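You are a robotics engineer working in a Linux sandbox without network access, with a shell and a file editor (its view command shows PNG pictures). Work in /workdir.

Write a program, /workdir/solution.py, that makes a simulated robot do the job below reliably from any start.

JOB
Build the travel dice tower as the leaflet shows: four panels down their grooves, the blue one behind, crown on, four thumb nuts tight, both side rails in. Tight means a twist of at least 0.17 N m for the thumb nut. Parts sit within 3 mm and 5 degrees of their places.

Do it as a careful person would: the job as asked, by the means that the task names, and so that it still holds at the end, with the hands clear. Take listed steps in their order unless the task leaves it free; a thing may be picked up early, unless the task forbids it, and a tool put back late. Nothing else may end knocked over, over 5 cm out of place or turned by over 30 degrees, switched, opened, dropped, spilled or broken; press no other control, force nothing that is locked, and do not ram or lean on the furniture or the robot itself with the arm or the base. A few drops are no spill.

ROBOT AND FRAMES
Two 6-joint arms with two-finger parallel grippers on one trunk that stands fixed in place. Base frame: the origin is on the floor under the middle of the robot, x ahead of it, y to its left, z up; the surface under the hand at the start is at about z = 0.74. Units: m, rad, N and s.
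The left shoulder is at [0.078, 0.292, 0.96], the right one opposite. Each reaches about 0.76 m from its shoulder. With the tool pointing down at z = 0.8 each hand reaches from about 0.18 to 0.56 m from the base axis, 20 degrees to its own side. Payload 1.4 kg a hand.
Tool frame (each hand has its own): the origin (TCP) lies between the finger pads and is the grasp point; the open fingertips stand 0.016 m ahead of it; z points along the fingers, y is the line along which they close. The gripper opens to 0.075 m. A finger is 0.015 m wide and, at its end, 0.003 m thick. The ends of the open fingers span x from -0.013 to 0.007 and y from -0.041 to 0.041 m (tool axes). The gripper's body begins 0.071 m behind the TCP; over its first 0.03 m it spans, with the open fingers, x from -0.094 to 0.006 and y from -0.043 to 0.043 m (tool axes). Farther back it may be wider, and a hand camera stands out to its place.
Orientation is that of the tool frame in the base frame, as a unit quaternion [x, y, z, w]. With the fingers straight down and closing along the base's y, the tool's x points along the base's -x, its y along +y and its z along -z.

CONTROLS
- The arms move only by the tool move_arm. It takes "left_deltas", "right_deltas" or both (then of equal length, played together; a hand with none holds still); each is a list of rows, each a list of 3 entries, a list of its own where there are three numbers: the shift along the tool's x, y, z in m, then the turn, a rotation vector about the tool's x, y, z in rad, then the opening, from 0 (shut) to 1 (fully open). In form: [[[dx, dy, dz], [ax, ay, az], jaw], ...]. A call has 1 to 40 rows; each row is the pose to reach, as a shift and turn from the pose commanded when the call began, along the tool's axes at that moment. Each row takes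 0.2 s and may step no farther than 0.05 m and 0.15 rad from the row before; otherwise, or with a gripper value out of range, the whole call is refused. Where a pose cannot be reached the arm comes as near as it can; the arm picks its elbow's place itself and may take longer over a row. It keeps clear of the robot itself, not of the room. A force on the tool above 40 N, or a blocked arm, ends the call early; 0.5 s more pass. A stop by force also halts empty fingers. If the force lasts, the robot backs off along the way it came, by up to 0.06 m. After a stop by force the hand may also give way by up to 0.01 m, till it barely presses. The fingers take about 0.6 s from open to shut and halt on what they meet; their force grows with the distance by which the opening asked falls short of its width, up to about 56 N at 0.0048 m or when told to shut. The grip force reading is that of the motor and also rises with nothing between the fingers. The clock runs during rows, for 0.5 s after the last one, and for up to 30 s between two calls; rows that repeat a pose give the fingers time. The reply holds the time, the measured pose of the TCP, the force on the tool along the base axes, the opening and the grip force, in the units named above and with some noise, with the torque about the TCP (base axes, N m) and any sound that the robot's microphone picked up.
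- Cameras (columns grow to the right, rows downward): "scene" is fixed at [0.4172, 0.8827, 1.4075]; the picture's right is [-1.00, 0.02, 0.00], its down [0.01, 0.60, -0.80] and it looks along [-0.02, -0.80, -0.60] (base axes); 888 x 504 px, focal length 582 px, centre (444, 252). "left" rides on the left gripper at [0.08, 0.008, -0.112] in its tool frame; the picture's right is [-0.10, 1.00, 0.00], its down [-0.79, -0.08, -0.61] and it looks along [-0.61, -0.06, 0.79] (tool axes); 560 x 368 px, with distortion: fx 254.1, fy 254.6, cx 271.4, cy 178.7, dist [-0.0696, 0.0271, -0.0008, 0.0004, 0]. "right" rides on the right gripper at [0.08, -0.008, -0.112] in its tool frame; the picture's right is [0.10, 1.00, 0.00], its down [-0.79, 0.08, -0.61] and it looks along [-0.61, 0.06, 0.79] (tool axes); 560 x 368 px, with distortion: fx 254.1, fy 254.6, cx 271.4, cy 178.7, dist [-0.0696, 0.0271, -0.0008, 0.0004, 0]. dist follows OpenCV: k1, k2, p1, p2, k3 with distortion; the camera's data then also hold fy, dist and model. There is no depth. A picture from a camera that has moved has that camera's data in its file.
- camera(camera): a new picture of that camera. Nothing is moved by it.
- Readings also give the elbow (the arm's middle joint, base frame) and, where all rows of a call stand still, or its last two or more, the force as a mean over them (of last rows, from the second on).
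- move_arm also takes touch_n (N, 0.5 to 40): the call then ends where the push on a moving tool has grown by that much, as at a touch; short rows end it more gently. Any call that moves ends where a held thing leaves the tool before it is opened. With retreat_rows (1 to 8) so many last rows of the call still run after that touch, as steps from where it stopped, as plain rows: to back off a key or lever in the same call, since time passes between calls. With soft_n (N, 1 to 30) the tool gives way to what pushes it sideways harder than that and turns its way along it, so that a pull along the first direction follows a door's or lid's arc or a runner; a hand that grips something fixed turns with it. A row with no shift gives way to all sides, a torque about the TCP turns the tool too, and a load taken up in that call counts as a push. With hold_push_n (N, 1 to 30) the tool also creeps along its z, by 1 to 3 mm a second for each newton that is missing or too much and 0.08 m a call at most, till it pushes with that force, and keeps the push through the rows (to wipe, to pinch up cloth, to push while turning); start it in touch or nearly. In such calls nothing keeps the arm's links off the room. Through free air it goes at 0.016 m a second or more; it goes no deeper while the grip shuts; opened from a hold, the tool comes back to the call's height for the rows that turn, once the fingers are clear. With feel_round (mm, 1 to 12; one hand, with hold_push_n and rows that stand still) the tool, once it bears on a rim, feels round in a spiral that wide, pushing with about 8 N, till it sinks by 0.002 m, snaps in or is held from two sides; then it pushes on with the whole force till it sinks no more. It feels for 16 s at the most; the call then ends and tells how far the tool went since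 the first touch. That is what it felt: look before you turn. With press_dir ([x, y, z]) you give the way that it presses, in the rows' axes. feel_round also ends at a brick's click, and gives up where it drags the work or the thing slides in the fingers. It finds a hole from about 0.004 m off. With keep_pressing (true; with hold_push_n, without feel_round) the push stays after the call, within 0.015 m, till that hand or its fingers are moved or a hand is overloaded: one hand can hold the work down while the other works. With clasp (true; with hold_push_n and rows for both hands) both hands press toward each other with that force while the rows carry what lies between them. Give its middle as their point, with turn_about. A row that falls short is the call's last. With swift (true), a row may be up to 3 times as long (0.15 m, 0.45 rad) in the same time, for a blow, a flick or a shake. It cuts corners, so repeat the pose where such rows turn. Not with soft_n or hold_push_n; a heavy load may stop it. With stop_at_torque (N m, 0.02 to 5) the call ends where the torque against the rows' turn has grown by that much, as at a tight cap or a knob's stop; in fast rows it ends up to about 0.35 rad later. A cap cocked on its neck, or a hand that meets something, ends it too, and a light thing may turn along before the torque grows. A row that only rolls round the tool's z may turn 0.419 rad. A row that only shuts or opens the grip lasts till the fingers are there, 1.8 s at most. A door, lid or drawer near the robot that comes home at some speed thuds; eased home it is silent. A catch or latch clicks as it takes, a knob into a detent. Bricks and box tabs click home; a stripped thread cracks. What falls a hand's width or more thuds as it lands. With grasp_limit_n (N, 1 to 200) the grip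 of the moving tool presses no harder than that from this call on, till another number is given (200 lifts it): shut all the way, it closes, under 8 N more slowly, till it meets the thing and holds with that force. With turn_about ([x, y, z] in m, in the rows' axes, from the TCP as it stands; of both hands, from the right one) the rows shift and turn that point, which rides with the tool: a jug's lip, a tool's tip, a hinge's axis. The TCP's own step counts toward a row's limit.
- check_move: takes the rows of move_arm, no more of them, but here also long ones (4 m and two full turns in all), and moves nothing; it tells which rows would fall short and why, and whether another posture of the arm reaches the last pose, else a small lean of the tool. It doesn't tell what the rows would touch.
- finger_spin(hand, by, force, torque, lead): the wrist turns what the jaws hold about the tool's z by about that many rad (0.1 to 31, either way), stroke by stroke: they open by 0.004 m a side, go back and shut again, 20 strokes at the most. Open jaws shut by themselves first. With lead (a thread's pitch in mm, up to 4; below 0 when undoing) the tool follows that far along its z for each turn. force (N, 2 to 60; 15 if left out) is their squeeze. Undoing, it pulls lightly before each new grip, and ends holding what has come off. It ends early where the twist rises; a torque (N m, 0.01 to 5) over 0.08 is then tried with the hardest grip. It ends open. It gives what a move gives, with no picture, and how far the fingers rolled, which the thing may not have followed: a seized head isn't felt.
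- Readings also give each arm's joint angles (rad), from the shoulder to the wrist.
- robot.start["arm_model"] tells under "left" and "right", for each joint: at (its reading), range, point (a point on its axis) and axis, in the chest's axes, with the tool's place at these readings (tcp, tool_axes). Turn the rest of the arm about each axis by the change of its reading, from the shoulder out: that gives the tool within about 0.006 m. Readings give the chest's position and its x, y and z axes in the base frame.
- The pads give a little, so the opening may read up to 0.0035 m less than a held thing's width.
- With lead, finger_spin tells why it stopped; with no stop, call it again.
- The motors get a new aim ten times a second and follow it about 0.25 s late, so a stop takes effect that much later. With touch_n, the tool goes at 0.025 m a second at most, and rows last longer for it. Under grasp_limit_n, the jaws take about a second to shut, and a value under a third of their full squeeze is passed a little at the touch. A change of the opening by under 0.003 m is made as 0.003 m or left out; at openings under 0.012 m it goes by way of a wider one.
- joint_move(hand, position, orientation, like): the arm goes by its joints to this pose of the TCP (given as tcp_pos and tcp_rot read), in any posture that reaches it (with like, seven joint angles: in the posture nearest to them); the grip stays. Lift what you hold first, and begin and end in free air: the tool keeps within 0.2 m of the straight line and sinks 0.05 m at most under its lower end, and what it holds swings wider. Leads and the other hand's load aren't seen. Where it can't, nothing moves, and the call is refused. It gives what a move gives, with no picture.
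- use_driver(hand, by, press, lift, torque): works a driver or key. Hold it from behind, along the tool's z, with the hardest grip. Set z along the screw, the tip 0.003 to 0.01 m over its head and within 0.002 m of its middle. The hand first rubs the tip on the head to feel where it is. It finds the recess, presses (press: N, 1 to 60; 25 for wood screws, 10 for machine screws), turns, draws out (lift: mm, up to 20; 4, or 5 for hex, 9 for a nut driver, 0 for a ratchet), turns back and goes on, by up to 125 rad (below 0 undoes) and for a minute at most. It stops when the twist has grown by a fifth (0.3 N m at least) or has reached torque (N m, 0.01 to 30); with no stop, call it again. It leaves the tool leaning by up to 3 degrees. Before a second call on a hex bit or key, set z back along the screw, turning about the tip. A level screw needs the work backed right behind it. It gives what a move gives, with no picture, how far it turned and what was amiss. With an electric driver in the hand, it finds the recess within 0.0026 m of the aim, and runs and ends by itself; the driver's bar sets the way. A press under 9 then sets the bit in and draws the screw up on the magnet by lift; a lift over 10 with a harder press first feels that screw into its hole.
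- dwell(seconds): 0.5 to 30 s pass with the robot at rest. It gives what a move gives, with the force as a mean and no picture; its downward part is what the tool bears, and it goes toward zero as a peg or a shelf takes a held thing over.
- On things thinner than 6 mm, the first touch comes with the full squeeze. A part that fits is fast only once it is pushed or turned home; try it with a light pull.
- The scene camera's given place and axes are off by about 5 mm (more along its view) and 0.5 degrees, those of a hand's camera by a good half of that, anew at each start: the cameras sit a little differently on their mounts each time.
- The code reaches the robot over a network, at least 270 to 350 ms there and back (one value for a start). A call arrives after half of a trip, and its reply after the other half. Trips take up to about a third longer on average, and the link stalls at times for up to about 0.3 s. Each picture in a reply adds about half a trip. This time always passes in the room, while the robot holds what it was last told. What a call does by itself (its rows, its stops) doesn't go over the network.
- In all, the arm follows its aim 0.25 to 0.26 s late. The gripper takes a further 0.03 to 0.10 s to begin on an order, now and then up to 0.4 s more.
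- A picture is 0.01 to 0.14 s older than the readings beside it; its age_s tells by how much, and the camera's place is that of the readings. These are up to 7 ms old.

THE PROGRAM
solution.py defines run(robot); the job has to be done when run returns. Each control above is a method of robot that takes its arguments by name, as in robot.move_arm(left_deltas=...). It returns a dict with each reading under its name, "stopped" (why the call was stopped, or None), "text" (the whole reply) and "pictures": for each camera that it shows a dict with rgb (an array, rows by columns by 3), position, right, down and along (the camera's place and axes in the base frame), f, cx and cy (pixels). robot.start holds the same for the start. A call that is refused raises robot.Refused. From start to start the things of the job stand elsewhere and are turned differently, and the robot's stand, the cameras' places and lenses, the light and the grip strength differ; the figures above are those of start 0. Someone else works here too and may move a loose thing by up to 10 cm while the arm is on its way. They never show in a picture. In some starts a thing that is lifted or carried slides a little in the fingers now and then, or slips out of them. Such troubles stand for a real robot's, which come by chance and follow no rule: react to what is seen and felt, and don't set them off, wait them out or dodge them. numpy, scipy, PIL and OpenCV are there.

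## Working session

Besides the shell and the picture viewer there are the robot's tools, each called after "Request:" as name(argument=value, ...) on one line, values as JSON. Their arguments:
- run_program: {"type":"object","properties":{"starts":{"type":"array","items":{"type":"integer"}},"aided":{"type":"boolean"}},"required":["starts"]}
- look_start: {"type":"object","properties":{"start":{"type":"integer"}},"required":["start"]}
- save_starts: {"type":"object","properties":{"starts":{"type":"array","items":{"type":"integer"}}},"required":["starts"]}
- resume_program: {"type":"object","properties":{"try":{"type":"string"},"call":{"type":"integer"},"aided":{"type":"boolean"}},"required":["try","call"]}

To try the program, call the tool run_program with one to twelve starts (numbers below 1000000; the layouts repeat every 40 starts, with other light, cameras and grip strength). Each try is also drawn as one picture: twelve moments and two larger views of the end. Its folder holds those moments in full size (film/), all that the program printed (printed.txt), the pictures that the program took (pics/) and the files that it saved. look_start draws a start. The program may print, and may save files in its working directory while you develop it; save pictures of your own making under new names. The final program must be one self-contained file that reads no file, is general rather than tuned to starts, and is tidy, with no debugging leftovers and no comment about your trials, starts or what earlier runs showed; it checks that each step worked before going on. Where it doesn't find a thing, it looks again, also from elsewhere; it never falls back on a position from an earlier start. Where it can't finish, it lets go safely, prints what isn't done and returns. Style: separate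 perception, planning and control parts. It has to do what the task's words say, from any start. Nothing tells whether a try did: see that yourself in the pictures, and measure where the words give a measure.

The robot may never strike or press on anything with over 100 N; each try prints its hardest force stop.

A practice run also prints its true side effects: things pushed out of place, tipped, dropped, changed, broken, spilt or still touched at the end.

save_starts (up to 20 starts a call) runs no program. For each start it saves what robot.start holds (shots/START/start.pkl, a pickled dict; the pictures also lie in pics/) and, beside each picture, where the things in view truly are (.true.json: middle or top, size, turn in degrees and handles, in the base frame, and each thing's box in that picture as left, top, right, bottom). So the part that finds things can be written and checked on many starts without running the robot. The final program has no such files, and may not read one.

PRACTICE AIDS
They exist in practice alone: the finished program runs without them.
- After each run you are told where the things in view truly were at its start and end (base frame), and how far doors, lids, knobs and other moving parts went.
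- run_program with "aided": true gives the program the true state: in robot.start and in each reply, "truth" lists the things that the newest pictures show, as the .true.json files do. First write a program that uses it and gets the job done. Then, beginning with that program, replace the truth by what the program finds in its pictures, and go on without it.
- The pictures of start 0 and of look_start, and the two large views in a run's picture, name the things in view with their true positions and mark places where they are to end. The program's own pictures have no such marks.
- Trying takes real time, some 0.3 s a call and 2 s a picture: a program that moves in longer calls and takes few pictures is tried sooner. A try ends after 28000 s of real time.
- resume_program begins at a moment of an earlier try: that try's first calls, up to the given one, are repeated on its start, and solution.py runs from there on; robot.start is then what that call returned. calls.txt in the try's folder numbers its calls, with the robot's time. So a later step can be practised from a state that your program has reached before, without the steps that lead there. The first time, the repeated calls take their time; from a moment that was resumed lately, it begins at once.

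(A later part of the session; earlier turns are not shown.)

```bash
cd /workdir && cat src/60_planning.py
```

```text
# ======================================================================
# Planning
# ======================================================================

ROBOT_BODY = [box((-300, 175), (-420, 420), (815, 872)), box((-300, 80), (-130, 130), (0, 1700)),
              box((0, 120), (240, 360), (870, 1010)), box((0, 120), (-240, -360), (870, 1010))]
SPARE_REACH, ARM_TO_ARM = 10 * MM, 35 * MM


def surroundings(world):
    """The table, the robot's body, and the room behind and beside the kit that the hands stay out of."""
    boxes = ROBOT_BODY + [box((-1000, 2000), (-2000, 2000), (0, TABLE / MM)), box((-1000, 2000), (-650, -2000), (0, 2000))]
    if 'tray' in world.known():
        tray = pose(None, world.pose('tray')[:3, 3])
        boxes += [box((0, 300), (-250, 300), (0, 330), tray @ shift(0.15) @ turn('y', 0.35)),
                  box((-1000, 1000), (-380, -2000), (0, 1000), tray)]
    if 'stand' in world.known():
        boxes.append(box((110, 400), (130, 450), (0, 150), pose(None, world.pose('stand')[:3, 3])))
    if not world.charted:
        boxes.append(box((200, 700), (-600, 600), (0, 925)))
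    return Solid(boxes)


def load_balls(shape, T, spacing=9 * MM):
    """Small balls along the edges of a shape that has the pose T."""
    _, keep = np.unique(np.rint(shape.points / spacing), axis=0, return_index=True)
    return np.column_stack([apply(T, shape.points[keep]), np.full(len(keep), 1 * MM)])


class Room:
    """What one hand and its load have to keep clear of.

    `partner` holds joint readings that the other arm will pass; False leaves that arm out.
    """

    FAR = 0.06

    def __init__(self, world, hand, but=(), opening=None, partner=()):
        self.world, self.hand, self.fixed = world, hand, surroundings(world)
        self.things = [(inv(world.pose(name)), world.things[name].shape) for name in world.known()
                       if world.root(name) != hand and name not in but]
        self.balls = hand_balls(world.opening[hand] if opening is None else opening)
        for name in world.known():
            if world.root(name) == hand and name not in but:
                self.balls = np.vstack([self.balls, load_balls(world.things[name].shape, world.relative(name, hand))])
        self.partner, other = None, OTHER[hand]
        if partner is not False:
            P, radii = arm_balls(world.chain(other, np.array([world.q[other], *partner])), hand_balls(world.opening[other]))
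            self.partner = P.reshape(-1, 3), np.tile(radii, len(P))

    def ball_gaps(self, P, radii):
        gap = np.minimum(self.fixed.distance(P) - radii, self.FAR)
        radii = np.broadcast_to(radii, gap.shape)
        for into, shape in self.things:
            local = apply(into, P)
            near = np.linalg.norm(np.maximum(np.abs(local - shape.middle) - shape.extent, 0), axis=-1) - radii < gap
            if near.any():
                gap[near] = np.minimum(gap[near], shape.distance(local[near]) - radii[near])
        return gap

    def gaps(self, q):
        """The least free space round the arm, for a stack of joint readings."""
        P, radii = arm_balls(self.world.chain(self.hand, q), self.balls)
        gap = self.ball_gaps(P, radii).min(1)
        if self.partner is not None:
            Q, others = self.partner
            square = (P * P).sum(2)[..., None] + (Q * Q).sum(1) - 2 * P @ Q.T
            gap = np.minimum(gap, (np.sqrt(np.maximum(square, 0)) - radii[:, None] - others).min((1, 2)) - ARM_TO_ARM)
        return gap


def joint_line(a, b, step=0.04):
    return np.linspace(a, b, int(np.abs((b - a) * [1.3, 1.3, 1, 0.8, 0.8, 0.5]).max() / step) + 2)


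def find_path(room, start, goal, rng, margin=20 * MM):
    """Joint readings along a free way from start to goal, or None. It may be tight only near its ends."""
    ends = np.array([start, goal])
    end_gaps, end_slack = room.gaps(ends), min(slack_of(ends).min(), SPARE_REACH / 2)

    def free(q):
        away = np.linalg.norm(q[:, None] - ends, axis=2)
        need = np.minimum(margin, (np.minimum(end_gaps, margin) - 1.5 * MM + 0.04 * away).min(1))
        return (room.gaps(q) >= need) & (slack_of(q) >= end_slack - 1e-4)

    raised = solve_joints(room.hand, shift(0, 0, span(0.03, 0.15, 5))[:, None] @ links(room.hand, ends)[6])[0].reshape(-1, 6)
    nodes, checked = np.vstack([ends, raised[free(raised)]]), {}
    for count in (0, 30, 100, 300, 600):
        if count:
            along = rng.choice([0, 1, 0.5], count) * 0.8 + 0.2 * rng.random(count)
            q = start + along[:, None] * (goal - start)
            q += rng.standard_normal((count, 6)) * rng.choice([0.12, 0.3, 0.6], (count, 1))
            q[:, 1] -= 0.3 * rng.random(count)
            nodes = np.vstack([nodes, q[free(q)]])
        cost = np.linalg.norm(nodes[:, None] - nodes, axis=2)
        cost = cost + 0.15 * cost ** 2 + 0.1
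        for _ in range(40 + count // 2):
            way = shortest_way(cost, [edge for edge, ok in checked.items() if not ok])
            if way is None:
                break
            for edge in zip(way, way[1:]):
                if edge not in checked:
                    checked[edge] = checked[edge[::-1]] = free(joint_line(*nodes[list(edge)])).all()
                if not checked[edge]:
                    break
            else:
                return nodes[way]
    return None


def shortest_way(cost, blocked):
    """The cheapest way from node 0 to node 1."""
    cost = cost.copy()
    for edge in blocked:
        cost[edge] = 0
    before = dijkstra(cost, indices=0, return_predecessors=True)[1]
    way = [1]
    while way[-1] > 0:
        way.append(int(before[way[-1]]))
    return way[::-1] if way[-1] == 0 else None


def view_candidates(world, hand, room, middle, distances, count=1500):
    """Free joint readings at which a hand's camera faces a point; the present ones among them."""
    rng, found = world.rng, [world.q[hand][None]]
    toward = middle - shoulder(hand)[:3, 3]
    for attempt in range(10):
        yaw = math.atan2(toward[1], toward[0]) + rng.uniform(-1.7, 1.7, count)
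        T = hand_down(yaw, rng.uniform(-0.6, 1.3, count)) @ turn('x', rng.uniform(-0.7, 0.7, count))
        ray = np.column_stack([rng.uniform(-0.35, 0.35, count), rng.uniform(-0.45, -0.2, count), np.ones(count)])
        aimed = apply(world.camera_in_tool(hand), ray * rng.uniform(*distances, (count, 1)) * (1 + 0.012 * attempt ** 2))
        T[:, :3, 3] = middle - (T[:, :3, :3] @ aimed[..., None])[..., 0]
        q, slack = world.joints_for(hand, T)
        q = np.vstack([found.pop(), q[slack > SPARE_REACH][:250]])
        found.append(q[room.gaps(q) > 22 * MM] if len(q) else q)
        if len(found[0]) >= 70:
            break
    return found[0][:110]


def choose_view(world, hand, groups, distances, unlike=(), partner=(), steep=1.0):
    """Joint readings from which a hand's camera sees each group of points well, the best first.

    `unlike` holds earlier places of a camera, which the new one should differ from.
    """
    view, middle = world.latest[hand], np.mean([P.mean(0) for P in groups], 0)
    q = view_candidates(world, hand, Room(world, hand, opening=OPENING, partner=partner), middle, distances)
    q, screens, scores = q[(q != world.q[hand]).any(1) | (not unlike)], world.screens(hand), []
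    for camera, joints in zip(world.chain(hand, q)[6] @ world.camera_in_tool(hand), q):
        eye, motion = camera[:3, 3], np.linalg.norm(joints - world.q[hand])
        score = -0.08 * motion - 0.15 * (motion > 0)
        for P in groups:
            seen = view.shows(apply(inv(camera), P))
            seen[seen] = ~screens.hides(eye, P[seen])
            score += 1.5 * math.log(seen.mean() + 0.01) / len(groups)
        distance = np.linalg.norm(eye - middle)
        way = (eye - middle) / distance
        score += steep * math.log(max(way[2], 0.05)) - 0.8 * math.log(max(distance, distances[0]))
        for earlier in unlike:
            score -= ramp(way @ (earlier - middle) / np.linalg.norm(earlier - middle), 0.75, 1.0)
        scores.append(score)
    return q[np.argsort(scores)[::-1][:4]]


def marks_of(world, name, near=None, reach=0.07, count=50):
    """Some points on a thing's edges, in the room; with `near`, those round that point."""
    P = apply(world.pose(name), world.things[name].shape.points)
    if near is not None:
        away = np.linalg.norm(P - near, axis=1)
        P = P[away <= max(reach, np.sort(away)[min(count, len(P) - 1)])]
    return P[world.rng.permutation(len(P))[:count]]


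# ---------------------------------------------------------------------- grips

def kind_of(name):
    return 'panel' if name in PANELS else name.split()[0]


WIDTH = {'panel': 5 * MM, 'crown': 28 * MM, 'nut': 23 * MM, 'rail': 10 * MM, 'frame': 20 * MM}
RELEASE = 9 * MM
MARGIN = {'panel': 22 * MM, 'crown': 20 * MM, 'nut': 18 * MM, 'rail': 20 * MM, 'frame': 22 * MM}


def over_tips(pitch):
    """How far the TCP lies above the fingertips' lowest corner."""
    return (16 * np.cos(pitch) + np.maximum(10 * np.sin(pitch), -5 * np.sin(pitch))) * MM


def grips_for(name):
    """Tool poses in a part's own axes, and what each costs against the plainest one."""
    kind, halves, quarters = kind_of(name), [0, math.pi], np.arange(4) * math.pi / 2
    if kind == 'panel':
        x, deeper, yaw, pitch = lattice(span(-28, 28, 9) * MM, [0] + [12 * MM, 24 * MM] * (name != 'red'), halves, np.arange(-0.9, 1.25, 0.1)).T
        G = shift(x, 0, PANEL_HEIGHT[name] * MM - 21 * MM - deeper + over_tips(pitch)) @ hand_down(yaw, pitch)
        x = np.abs(x) + 4 * deeper
    elif kind == 'crown':
        bar, x, yaw, pitch = lattice(quarters, [0.0], halves, np.arange(-0.3, 0.65, 0.1)).T
        G = turn('z', bar) @ shift(x, POST * MM, 2 * MM + over_tips(pitch)) @ hand_down(yaw, pitch)
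    elif kind == 'rail':
        x, yaw, pitch = lattice(span(-30, 30, 7) * MM, halves, np.arange(-0.7, 0.85, 0.1)).T
        G = shift(x, 0, 11 * MM + over_tips(pitch)) @ hand_down(yaw, pitch)
    elif kind == 'nut':
        yaw, pitch = lattice(np.arange(12) * math.pi / 6, np.arange(-0.6, 0.9, 0.1)).T
        G, x = nut_grip(yaw, pitch), 0.1 * (pitch - 0.2)
    else:
        stud, yaw, pitch = lattice(range(4), quarters, np.arange(-0.75, 1.25, 0.15)).T
        u, v = np.array(STUDS)[stud.astype(int)].T * MM
        G = shift(u, v, (POST_TOP - 22) * MM) @ hand_down(yaw, pitch)
        x = 4 * np.abs(u + 0.0095) + 0.02 * (np.abs(np.cos(yaw)) < 0.5)
    return G, 0.008 * np.abs(pitch) + 0.15 * np.abs(x)


class Entry:
    """A way for a part into its seat. Its poses are told by the corner of its foot that leads.

    That corner lies `reach` mm from the middle toward `side`, `across` mm toward `out` and `height` mm
    over the mouth. The other corner is raised by `tilt` and swung toward `out` by `yaw`.
    """

    def __init__(self, name, seat, side=1, out=1):
        self.name, self.seat, self.side, self.out = name, seat, side, out
        self.half, mouth = {'panel': (PANEL_HALF, POST_TOP), 'rail': (RAIL_HALF, BASE_TOP)}.get(kind_of(name), (0, STUD_TOP))
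        self.depth = mouth - seat[2, 3] / MM

    def pose(self, reach, across, height, tilt=0.0, yaw=0.0, roll=0.0):
        """The part's pose in the frame."""
        return (self.seat @ shift(self.side * reach * MM, self.out * across * MM, (self.depth + height) * MM)
                @ turn('z', -self.side * self.out * yaw) @ turn('y', self.side * tilt) @ turn('x', -self.out * roll)
                @ shift(-self.side * self.half * MM))

    def values(self, T):
        """What `pose` takes to give this pose."""
        T = inv(self.seat) @ T
        x, y, z = apply(T, (self.side * self.half * MM, 0, 0)) / MM
        return np.array([self.side * x, self.out * y, z - self.depth, -self.side * math.asin(T[2, 0]),
                         -self.side * self.out * yaw_of(T), -self.out * math.atan2(T[2, 1], T[2, 2])])

    def hover(self):
        """Where the part is measured before it goes in."""
        return self.pose(*{'panel': BESIDE_GROOVE, 'rail': OVER_SLOT}.get(kind_of(self.name), OVER_STUD))

    def passes(self):
        """The poses that take most reach and room."""
        more = {'panel': [OVER_GROOVE, (44, 0, 0, 0.1)], 'rail': [(50, 0, -4, 0.06)],
                'nut': [(0, 0, 0, 0, FIRST_TURN / 2), (0, 0, 0, 0, FIRST_TURN)]}.get(kind_of(self.name), [])
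        return [self.seat, self.hover()] + [self.pose(*values) for values in more]


BESIDE_GROOVE, OVER_GROOVE = (30, 22, 9, 0.1, 0.16), (31, -2, 9, 0.1, 0.16)
OVER_SLOT, OVER_STUD, FIRST_TURN, STROKE_STEP = (46, 0, 32, 0.06), (0, 0, 12), 1.2, 0.14


def ways_in(name, seat):
    if name == 'crown' or name in NUTS:
        count = 4 if name == 'crown' else 12
        return [Entry(name, seat @ turn('z', 2 * math.pi * k / count)) for k in range(count)]
    return [Entry(name, seat @ turn('z', (out < 0) * math.pi), side, out)
            for side in (-1, 1) for out in ((1,) if name in PANEL_RAMP else (1, -1))]


def built_before(world, name):
    """The tower, in the frame's axes, as it stands when a part's turn comes."""
    boxes = list(world.things['frame'].shape.boxes)
    for earlier in itertools.takewhile(lambda n: n != name, SEAT):
        boxes += world.things[earlier].shape.placed(SEAT[earlier])
    return Solid(boxes)


def finger_room(world, name, tools):
    """The free space round the fingers as they let go of a part, for tool poses in the frame."""
    balls = hand_balls(WIDTH[kind_of(name)] + RELEASE)
    balls = balls[balls[:, 2] < 0] if name == 'crown' else balls
    return (built_before(world, name).distance(apply(tools, balls[:, :3])) - balls[:, 3]).min(1)


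def rate_pickups(world, hand, name, G):
    """For each grip, how well a part can be taken where it lies (m of reach and room to spare)."""
    T = world.pose(name) @ G
    q, slack = world.joints_for(hand, T)
    slack = np.minimum(slack, world.joints_for(hand, shift(0, 0, 0.045) @ T)[1])
    kind, near = kind_of(name), slack > 0
    if near.any():
        room = Room(world, hand, [name], WIDTH[kind] + MARGIN[kind], partner=False)
        P, radii = arm_balls(world.chain(hand, q[near]), room.balls)
        gaps = room.ball_gaps(P, radii)
        tips = np.r_[np.zeros(9, bool), room.balls[:, 2] > -0.02]
        slack[near] = np.minimum(slack[near], np.minimum(8 * gaps[:, tips].min(1) + 0.03, 3 * gaps[:, ~tips].min(1) - 0.01))
    return slack


def rate_plans(world, hand, name, seat, frames, held=None):
    """For each pose of the frame: the best rating of a part's move, and its grip and way in."""
    G, cost = grips_for(name) if held is None else (held[None], np.zeros(1))
    cost = cost + world.whim * world.rng.random(len(cost))
    rating = np.minimum(rate_pickups(world, hand, name, G) if held is None else np.ones(1), 0.04)
    best, plans = np.full(len(frames), -1.0), [None] * len(frames)
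    for way in ways_in(name, seat):
        room = np.min([finger_room(world, name, T @ G) for T in way.passes()], 0) - MM
        usable = np.flatnonzero((rating > 0) & (room > 0) | (held is not None))
        if len(usable):
            slack = world.joints_for(hand, frames[:, None, None] @ np.array(way.passes())[:, None] @ G[usable])[1].min(1)
            total = np.minimum(slack, np.minimum(rating, 8 * room)[usable])
            pick = (total - 0.5 * cost[usable]).argmax(1)
            for k, g in enumerate(pick):
                if total[k, g] - 0.5 * cost[usable[g]] > best[k]:
                    best[k], plans[k] = total[k, g] - 0.5 * cost[usable[g]], (G[usable[g]], way)
    return best, plans


def choose_hand(world, name, seat):
    """The hand that best takes a part to its seat, and its rating."""
    ratings = {hand: rate_plans(world, hand, name, seat, world.pose('frame')[None])[0][0] for hand in SIDE}
    return max(ratings.items(), key=lambda entry: entry[1])


def nut_grip(yaw, pitch):
    return shift(0, 0, 3.5 * MM + over_tips(pitch)) @ hand_down(yaw, pitch)


def rate_turning(world, hand, nuts, pitches=(0.0, 0.2, 0.4, 0.6)):
    """For poses of a nut: the reach left over in a quarter turn, for each pitch and each middle yaw."""
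    yaws = np.arange(24) * math.pi / 12
    pitch, yaw = lattice(pitches, yaws).T
    slack = world.joints_for(hand, shift(*(nuts[:, :3, 3] + (0, 0, 0.008)).T)[:, None] @ nut_grip(yaw, pitch))[1]
    slack = slack.reshape(len(nuts), len(pitches), len(yaws))
    return np.min([np.roll(slack, k, 2) for k in range(-3, 4)], 0)


def choose_stroke(world, name):
    """The hand, and its tool poses in a nut's axes, for the longest and most upright clockwise stroke."""
    options = []
    for hand, pitch in itertools.product(SIDE, (0.2, 0.35, 0.5, 0.65)):
        room = Room(world, hand, [name], WIDTH['nut'] + MARGIN['nut'], partner=False)
        G = nut_grip(-np.arange(0, 4 * math.pi, STROKE_STEP), pitch)
        q, slack = world.joints_for(hand, world.pose(name) @ G)
        fine = slack > 1.5 * SPARE_REACH
        fine[fine] = room.gaps(q[fine]) > 5 * MM if fine.any() else False
        for first, last in np.flatnonzero(np.diff(np.r_[0, fine, 0])).reshape(-1, 2):
            if last - first > 7:
                options.append(((last - first - 7) / (0.2 + 2 * pitch) * (1 + 0.08 * SIDE[hand]), hand, G[first:last]))
    return max(options, key=lambda option: option[0], default=(0, None, None))[1:]


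# ---------------------------------------------------------------------- the frame's place

FRAME_RIM = np.vstack([lattice(span(-120, 120, 13), [-68, 68], [8]), lattice([-120, 120], span(-68, 68, 8), [8])]) * MM


def frame_room(world, frames):
    """The free space round the frame's base at these poses."""
    return world.solid(('stand', 'tray') + FITTINGS).distance(apply(frames, FRAME_RIM)).min(-1)


def rate_frames(world, frames):
    """The reach left over in the hardest step of the job, for these poses of the frame."""
    ratings = [rate_plans(world, 'left', name, SEAT[name], frames)[0] for name in PANELS]
    ratings += [rate_plans(world, 'right', name, SEAT[name], frames)[0] for name in ('crown',) + RAILS]
    for name in NUTS:
        left, right = (rate_turning(world, hand, frames @ SEAT[name]).max((1, 2)) for hand in SIDE)
        ratings.append(np.minimum(np.maximum(left - 0.005, right), 0.025 + 0.1 * np.clip(right, 0, 0.03)))
    return np.min(ratings, 0) + 0.1 * np.mean(ratings, 0)


def choose_frame_place(world):
    """A place between stand and tray, near the table's edge, from which all steps are in reach."""
    middle = (world.pose('stand')[1, 3] + world.pose('tray')[1, 3]) / 2
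    back, y, yaw = lattice([0, 0.03], middle + np.arange(-0.04, 0.07, 0.012), np.radians(np.arange(-120, -59, 10))).T
    frames = flat(0 * y, y, TABLE, yaw)
    frames[:, 0, 3] = max(world.table_edge + 4 * MM, 0.225) + back - apply(frames, FRAME_RIM)[..., 0].min(1)
    room = frame_room(world, frames)
    frames = frames[room >= min(15 * MM, np.sort(room)[-5])]
    return frames[rate_frames(world, frames).argmax()]


def frame_way(world, goal):
    """Poses that take the frame to the goal: to a spot with room, round, and on."""
    start = world.pose('frame')
    a, b = (np.array([T[0, 3], T[1, 3], yaw_of(T)]) for T in (start, goal))
    b[2] = a[2] + wrap(b[2] - a[2])
    middle = (world.pose('stand')[1, 3] + world.pose('tray')[1, 3]) / 2
    spots = lattice(world.table_edge + np.arange(0.11, 0.3, 0.02), middle + np.arange(-0.03, 0.05, 0.006))
    spots = spots[spots[:, 0] > 0.3]
    best = -np.inf, None
    for stations in [[a, b]] + [[a, (*spot, a[2] + lead * (b[2] - a[2])), (*spot, b[2] - 0.15 * (b[2] - a[2])), b]
                                for spot in spots for lead in (0, 0.3)]:
        legs = [np.linspace(p, r, int(np.linalg.norm((r - p) * (1, 1, 0.12)) / 0.01) + 2)[1:]
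                for p, r in zip(np.array(stations), np.array(stations)[1:])]
        x, y, yaw = np.vstack(legs).T
        frames = flat(x, y, TABLE, yaw)
        room = np.minimum(frame_room(world, frames), apply(frames, FRAME_RIM)[..., 0].min(1) - max(world.table_edge - 0.02, 0.2))
        score = -np.sum(ramp(-room, -0.025, 0.01) ** 3) - 0.02 * len(frames) - 1.0 * x.max()
        best = max(best, (score, frames), key=lambda entry: entry[0])
    return best[1]


def choose_frame_grip(world, way):
    """The hand and the grip on a post that take the frame farthest along its way, and how far."""
    G, cost = grips_for('frame')
    balls = hand_balls(WIDTH['frame'] + MARGIN['frame'])
    clear = (world.things['frame'].shape.distance(apply(G, balls[:, :3])) - balls[:, 3]).min(1) > 4 * MM
    G, cost, options = G[clear], cost[clear] + world.whim * world.rng.random(clear.sum()), []
    poses = np.concatenate([world.pose('frame')[None], way])
    for hand in SIDE:
        room = Room(world, hand, ['frame'], WIDTH['frame'], partner=False)
        q, slack = world.joints_for(hand, shift(0, 0, 0.02) @ poses[:, None] @ G)
        for g in np.flatnonzero((slack[0] > SPARE_REACH) & (rate_pickups(world, hand, 'frame', G) > 5 * MM)):
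            fine = (slack[:, g] > SPARE_REACH) & (room.gaps(q[:, g]) > 0.015)
            count = int(np.argmin(np.r_[fine, False])) - 1
            options += [(count / (1 + 30 * cost[g]), hand, G[g], count)] * (count > 0)
    return max(options, key=lambda option: option[0], default=(0, None, None, 0))[1:]
```

```bash
cd /workdir && cat src/50_world.py
```

```text
def sd6(sideways, up, tilt, yaw):
    """Standard deviations of a pose: two in mm, two in degrees."""
    return np.array([sideways * MM, sideways * MM, up * MM] + [math.radians(a) for a in (tilt, tilt, yaw)])


def sd_in_pads(slide, pitch):
    """The same for a thing between the pads: it slides (mm) and turns (degrees) along them."""
    return np.r_[slide * MM, 0.4 * MM, slide * MM, np.radians([0.6, pitch, 0.6])]


class Thing:
    """A part of the scene. T is its pose in its parent: another thing, a hand or (None) the room."""

    def __init__(self, shape, block, period, opaque):
        self.shape, self.block, self.period, self.opaque = shape, block, period, opaque
        self.merit = 0.35 if not opaque else 0.5 if period else 0.4
        self.parent = self.T = self.last_seen = self.taken_from = None


class World:
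    """A Kalman filter over the poses of all things and over what the arms' readings get wrong."""

    PLAY = np.array([2.5, 2.0, 2.0, 2.5, 3.0, 4.0]) * 1e-3
    ARM_DOUBT = {'base': sd6(5, 5, 0.8, 0.2), 'zero': np.full(6, 0.03), 'play': PLAY, 'sag': np.array([1e-3, 4e-3]),
                 'tool': sd6(0.7, 0.7, 0.15, 0.15), 'mount': np.r_[2 * MM, 2 * MM, 4 * MM, np.full(3, 0.005)]}
    MODEL_DOUBT = np.diag(sd6(0.15, 0.15, 0.06, 0.06) ** 2)

    def __init__(self, start):
        self.rng = np.random.default_rng(0)
        self.x, self.P, self.blocks, self.things = np.zeros(0), np.zeros((0, 0)), {}, {}
        self.q, self.mount, self.opening, self.latest = {}, {}, {}, {}
        self.table_edge, self.charted, self.whim = None, False, 0.0
        for hand in SIDE:
            for name, sd in self.ARM_DOUBT.items():
                self.blocks[hand, name] = self._grow(sd)
            self.x[self.blocks[hand, 'sag']] = 0.5e-3, 10e-3
            self.q[hand] = np.delete(start['arm_model'][hand]['at'], 2)
            self.mount[hand] = inv(links(hand, self.q[hand])[6]) @ View(hand, start['pictures'][hand]).read_pose
            self.opening[hand] = start[hand + '_grip_width']
        self.fingers = finger_shape()
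        kinds = [('frame', frame_shape(), 360), ('stand', stand_shape(), 360), ('tray', tray_shape(), 180),
                 ('crown', crown_shape(), 90)]
        kinds += [(name, panel_shape(name), 360 if name in PANEL_RAMP else 180) for name in PANELS]
        kinds += [(name, nut_shape(), 0) for name in NUTS] + [(name, rail_shape(), 180) for name in RAILS]
        for name, shape, period in kinds:
            self.things[name] = Thing(shape, self._grow(np.ones(6)), math.radians(period), name != 'clear')
        for name in PANELS:
            self.put(name, 'stand', IN_STAND[name], sd6(0.5, 0.2, 0.5, 0.3))

    def _grow(self, sd):
        n = len(self.x)
        self.x = np.r_[self.x, np.zeros(len(sd))]
        self.P = np.pad(self.P, (0, len(sd)))
        self.P[n:, n:] = np.diag(sd ** 2)
        return slice(n, len(self.x))

    # -- the arms

    def _value(self, hand, name):
        return self.x[self.blocks[hand, name]]

    def _joint_errors(self, hand, q):
        return (self._value(hand, 'zero') + self._value(hand, 'play')
                + gravity_torques(hand, q) * np.repeat(self._value(hand, 'sag'), 3))

    def chain(self, hand, q):
        """The true poses of the links and the tool at these joint readings."""
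        chain = links(hand, q + self._joint_errors(hand, q), shoulder(hand) @ twist(self._value(hand, 'base')))
        return chain[:6] + [chain[6] @ twist(self._value(hand, 'tool'))]

    def joints_for(self, hand, T):
        """The joint readings at which the tool truly has these poses, and the reach left over."""
        base = shoulder(hand) @ twist(self._value(hand, 'base'))
        q, slack = solve_joints(hand, shoulder(hand) @ inv(base) @ T @ inv(twist(self._value(hand, 'tool'))))
        q = q - self._joint_errors(hand, q - self._value(hand, 'zero'))
        return q, np.minimum(slack, slack_of(q))

    def _arm(self, hand):
        """The true tool pose, and its derivative by the state."""
        chain, torque = self.chain(hand, self.q[hand]), gravity_torques(hand, self.q[hand])
        sag = np.column_stack([torque * (np.arange(6) < 3), torque * (np.arange(6) >= 3)])
        axes = np.array(joint_axes(hand, chain))
        screws = np.hstack([np.cross([T[:3, 3] for T in chain[:6]], axes), axes]).T
        J = np.zeros((6, len(self.x)))
        for name, block in [('base', adjoint(shoulder(hand))), ('zero', screws), ('play', screws),
                            ('sag', screws @ sag), ('tool', adjoint(chain[6]))]:
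            J[:, self.blocks[hand, name]] = block
        return chain[6], J

    def camera_in_tool(self, hand):
        return self.mount[hand] @ twist(self._value(hand, 'mount'))

    def note_joints(self, hand, q, detour=0.0):
        """New readings. The play in the joints is forgotten as the arm moves."""
        way = max(np.linalg.norm(q - self.q[hand]), detour)
        keep = math.exp(-way / 0.6 - 0.1 * min(way / 0.02, 1))
        block = self.blocks[hand, 'play']
        self.x[block] *= keep
        self.P[block] *= keep
        self.P[:, block] *= keep
        self.P[block, block] += np.diag(self.PLAY ** 2) * (1 - keep ** 2)
        self.q[hand] = q

    # -- the things

    def locate(self, name):
        """The pose of a thing or tool in the room, and its derivative (a twist of the room) by the state."""
        if name is None:
            return np.eye(4), np.zeros((6, len(self.x)))
        if name in SIDE:
            return self._arm(name)
        thing = self.things[name]
        T, J = self.locate(thing.parent)
        T = T @ thing.T
        J[:, thing.block] = adjoint(T)
        return T, J

    def pose(self, name):
        return self.locate(name)[0]

    def relative(self, name, to):
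        return inv(self.pose(to)) @ self.pose(name)

    def known(self):
        return [name for name in self.things if self.root(name) not in self.things]

    def root(self, name):
        """What a thing's pose hangs on: a hand, None (the room), or a thing whose place is not known."""
        while name in self.things and self.things[name].T is not None:
            name = self.things[name].parent
        return name

    def base(self, name):
        """The thing that another stands on or in and moves with; else that one itself."""
        while self.things[name].parent in self.things:
            name = self.things[name].parent
        return name

    def put(self, name, parent, T, sd):
        """Starts a thing anew at a pose in its parent."""
        thing = self.things[name]
        thing.parent, thing.T = parent, T
        self.P[thing.block], self.P[:, thing.block] = 0, 0
        self.loosen(name, sd)

    def spread(self, name, sd):
        """The covariance for deviations about a thing's middle; for a held thing, about the tool."""
        thing = self.things[name]
        about = adjoint(inv(thing.T) if thing.parent in SIDE else pose(None, thing.shape.middle))
        return about @ np.diag(sd ** 2) @ about.T

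    def loosen(self, name, sd):
        block = self.things[name].block
        self.P[block, block] += self.spread(name, sd)

    def forget(self, name, remember=True):
        thing = self.things[name]
        if remember and name in self.known():
            thing.last_seen = self.pose(name)
        thing.parent = thing.T = None

    def on(self, holder):
        return [name for name, thing in self.things.items() if thing.parent == holder]

    def doubt(self, name, to, point):
        """The standard deviation (m) of where a point of one thing lies in another."""
        (T, J), (_, J_to) = self.locate(name), self.locate(to)
        J = (adjoint(inv(T @ pose(None, point))) @ (J - J_to))[:3]
        return math.sqrt(np.linalg.eigvalsh(J @ self.P @ J.T)[-1])

    # -- pictures

    def view(self, hand, picture):
        view = View(hand, picture)
        self.note_joints(hand, solve_joints(hand, view.read_pose @ inv(self.mount[hand]))[0])
        view.mask_gripper(inv(self.camera_in_tool(hand)), self.opening[hand])
        self.latest[hand] = view
        return view

    def camera(self, hand):
        T, J = self.locate(hand)
        T = T @ self.camera_in_tool(hand)
        J[:, self.blocks[hand, 'mount']] = adjoint(T)
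        return T, J

    def expect(self, hand, name):
        """A thing's pose in a hand's camera, its derivative by the state and its covariance."""
        (camera, J_camera), (T, J) = self.camera(hand), self.locate(name)
        J = adjoint(inv(T)) @ (J - J_camera)
        return inv(camera) @ T, J, J @ self.P @ J.T + self.MODEL_DOUBT

    def screens(self, hand, but=(), frame=None):
        """All that can hide things from a hand's camera, as one solid."""
        other, into = OTHER[hand], np.eye(4) if frame is None else inv(frame)
        boxes = gripper_boxes(self.opening[other], into @ self.pose(other))
        for name in self.known():
            if name not in but and self.things[name].opaque:
                boxes += self.things[name].shape.placed(into @ self.pose(name))
        return Solid(boxes)

    def fitter(self, view, name, shape=None):
        others = self.screens(view.hand, [name], self.camera(view.hand)[0])
        return Fit(view, shape or self.things[name].shape, others, self.rng)

    def sight(self, view, name, extra=None, tries=2):
        """Looks for a thing near where it is expected; `extra` is how far its base may have moved."""
        C, _, cov = self.expect(view.hand, name)
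        if extra is not None:
            into = adjoint(self.relative(self.base(name), name))
            cov = cov + into @ self.spread(self.base(name), extra) @ into.T
        return self.fitter(view, name).best(C, cov, tries)

    def _innovation(self, hand, name, sighting):
        C, J, _ = self.expect(hand, name)
        H = sighting.information
        scale = np.linalg.inv(np.eye(6) + H @ self.MODEL_DOUBT)
        pull = scale @ (H @ untwist(inv(C) @ sighting.C) + sighting.gradient)
        return J, scale @ H, pull

    def surprise(self, hand, name, sighting):
        """How far a sighting lies from what was expected (chi square)."""
        J, H, pull = self._innovation(hand, name, sighting)
        gain = np.linalg.solve(np.eye(6) + H @ J @ self.P @ J.T, pull)
        return float(gain @ np.linalg.lstsq(H, pull, rcond=1e-9)[0])

    def accept(self, hand, name, sighting):
        J, H, pull = self._innovation(hand, name, sighting)
        PJ = self.P @ J.T
        K = PJ @ np.linalg.inv(np.eye(6) + H @ J @ PJ)
        self.x += K @ pull
        self.P -= K @ H @ PJ.T
        self.P = (self.P + self.P.T) / 2
        for name in self.known():
            thing = self.things[name]
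            thing.T = thing.T @ twist(self.x[thing.block])
            self.x[thing.block] = 0

    def learn_mount(self, hand, picture):
        """Finds the camera's true place on the hand from the open fingers in its picture."""
        view = View(hand, picture)
        C, block = inv(self.camera_in_tool(hand)), self.blocks[hand, 'mount']
        J = np.zeros((6, len(self.x)))
        J[:, block] = -adjoint(inv(C))
        seen = Fit(view, self.fingers, Solid([]), self.rng).best(C, J @ self.P @ J.T + 4 * self.MODEL_DOUBT, tries=3)
        if seen is None or seen.matched < 0.7:
            return False
        H = 0.5 * seen.information
        PJ = self.P @ J.T
        K = PJ @ np.linalg.inv(np.eye(6) + H @ J @ PJ)
        self.x += K @ (H @ untwist(inv(C) @ seen.C) + 0.5 * seen.gradient)
        self.P -= K @ H @ PJ.T
        return True

    def recognise(self, view, name, wider=()):
        """Corrects a thing's pose from a view. True: seen. False: missing. None: it can't show."""
        thing = self.things[name]
        if self.fitter(view, name).outline(self.expect(view.hand, name)[0])[4].sum() < (18 if name in NUTS else 25):
            return None
        for extra in (None, *wider):
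            seen = self.sight(view, name, extra)
            if seen is None or seen.merit() < thing.merit + 0.08 * (extra is not None):
                continue
            if self.surprise(view.hand, name, seen) > 40:
                if not wider:
                    continue
                self.loosen(self.base(name), wider[0] if extra is None else extra)
            if self.surprise(view.hand, name, seen) < 60:
                self.accept(view.hand, name, seen)
                return True
        return False

    def solid(self, names):
        return Solid(b for name in self.known() if name in names for b in self.things[name].shape.placed(self.pose(name)))

    def ground(self, name, spots):
        """The height of what a thing would stand on at these spots."""
        levels = TABLE + np.array([0, TRAY_FLOOR, BASE_TOP, STAND_TOP]) * MM
        under = spots[:, None] * (1, 1, 0) + np.outer(levels - MM, (0, 0, 1))
        return np.where(self.solid(() if name in BASES else BASES).distance(under) < 0, levels, TABLE).max(1)

    def scan(self, view, name, centre, reach, shape=None, keep=4, near_yaw=None):
        """Sightings of a thing that stands upright, anywhere within reach of a point."""
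        fit = self.fitter(view, name, shape)
        shape, period = fit.shape, self.things[name].period
        camera, J_camera = self.camera(view.hand)
        step = np.clip(shape.radius / 8, 5 * MM, 14 * MM)
        offsets = np.arange(-reach, reach + 1e-9, step)
        spots = lattice(centre[0] + offsets, centre[1] + offsets, [TABLE])
        spots[:, 2] = self.ground(name, spots)
        body = np.vstack([shape.middle, (shape.corners + shape.middle) / 2])
        spots = spots[view.shows(apply(inv(camera), spots[:, None] + body)).mean(1) > 0.3]
        spots = spots[self.screens(view.hand, [name]).distance(spots + shape.middle) > 0.5 * shape.extent.min()]
        if not len(spots):
            return []
        places, scores = [], []
        for yaw in np.linspace(0, period, max(1, int(period * shape.radius / step / 1.3)), endpoint=False):
            if near_yaw is not None and abs(wrap(yaw - near_yaw, period)) > 1.2:
                continue
            typical = inv(camera) @ flat(*spots.mean(0), yaw)
            scores.append(Fit(view, shape, Solid([]), self.rng).scores(
                typical, inv(camera) @ flat(*spots.T, yaw), 2.5 if step < 9 * MM else 4, 70))
            places.append(np.column_stack([spots, np.full(len(spots), yaw)]))
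        places, scores, found = np.vstack(places), np.concatenate(scores), []
        for _ in range(keep):
            place = places[scores.argmax()]
            scores[(np.linalg.norm(places[:, :2] - place[:2], axis=1) < max(3 * step, 0.025))
                   & (np.abs(wrap(places[:, 3] - place[3], period or 1)) < 0.35)] = -1
            T = flat(*place)
            J = (adjoint(inv(T)) @ J_camera) * np.array([0, 0, 1, 1, 1, 0])[:, None]
            cov = J @ self.P @ J.T + np.diag(sd6(0.7 * step / MM, 0.5, 0.2, math.degrees(0.7 * step / shape.radius)) ** 2)
            seen = fit.best(inv(camera) @ T, cov)
            if seen and seen.merit() > 0.3:
                found.append(max(seen, fit.best(seen.C, 0.2 * cov) or seen, key=Sighting.merit))
        return sorted(found, key=Sighting.merit, reverse=True)

    def standing(self, hand, name, sighting):
        """The upright pose in the room that a sighting tells."""
        T = self.camera(hand)[0] @ sighting.C
        return flat(T[0, 3], T[1, 3], self.ground(name, T[None, :3, 3])[0], yaw_of(T))

    def adopt(self, hand, name, sighting):
        """Takes a sighting of a thing that stands upright as its first."""
        self.put(name, None, self.standing(hand, name, sighting), sd6(30, 0.3, 0.1, 10))
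        self.accept(hand, name, sighting)

    def spot_fittings(self, view, names, centre, reach, leads):
        """Searches a view for the missing ones of these like parts.

        Two views have to agree on each; `leads` holds the poses that only one has shown so far.
        """
        missing, thing, fresh = [name for name in names if name not in self.known()], self.things[names[0]], []
        for seen in self.scan(view, missing[0], centre, reach, keep=4 + 2 * len(names)) if missing else []:
            T = self.standing(view.hand, names[0], seen)
            foot = apply(T, thing.shape.points * (0.8, 0.8, 0) + (0, 0, 4 * MM))
            if (not missing or seen.merit() < (0.42 if names == NUTS else 0.56) or seen.colour < 0.6
                    or (self.solid(self.things).distance(foot) < 0.5 * MM).mean() > 0.05):
                continue
            if any(apart(T, L)[0] < 6 * MM and abs(wrap(yaw_of(T) - yaw_of(L), thing.period or 0.1)) < 0.1 for L in leads):
                self.adopt(view.hand, missing.pop(0), seen)
            else:
                fresh.append(T)
        taken = self.solid(self.things)
        leads[:] = [L for L in fresh + leads if taken.distance(apply(L, thing.shape.middle)) > 3 * MM]

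    def find_table_edge(self, view, front, y):
        """Follows the wood from the things' front toward the robot, as far as it shows."""
        camera = self.camera(view.hand)[0]
        screens, edge = self.screens(view.hand), front
        for x in np.arange(front, 0.15, -3 * MM):
            P = lattice([x], y + np.linspace(-0.15, 0.15, 30), [TABLE + MM])
            P = apply(inv(camera), P[~screens.hides(camera[:3, 3], P)])
            P = P[view.shows(P)]
            if len(P) >= 6 and view.sample(view.colour('wood'), view.project(P)).mean() > 0.5:
                edge = x
            elif edge - x > 0.015:
                break
        self.table_edge = min(edge, self.table_edge or edge)
```

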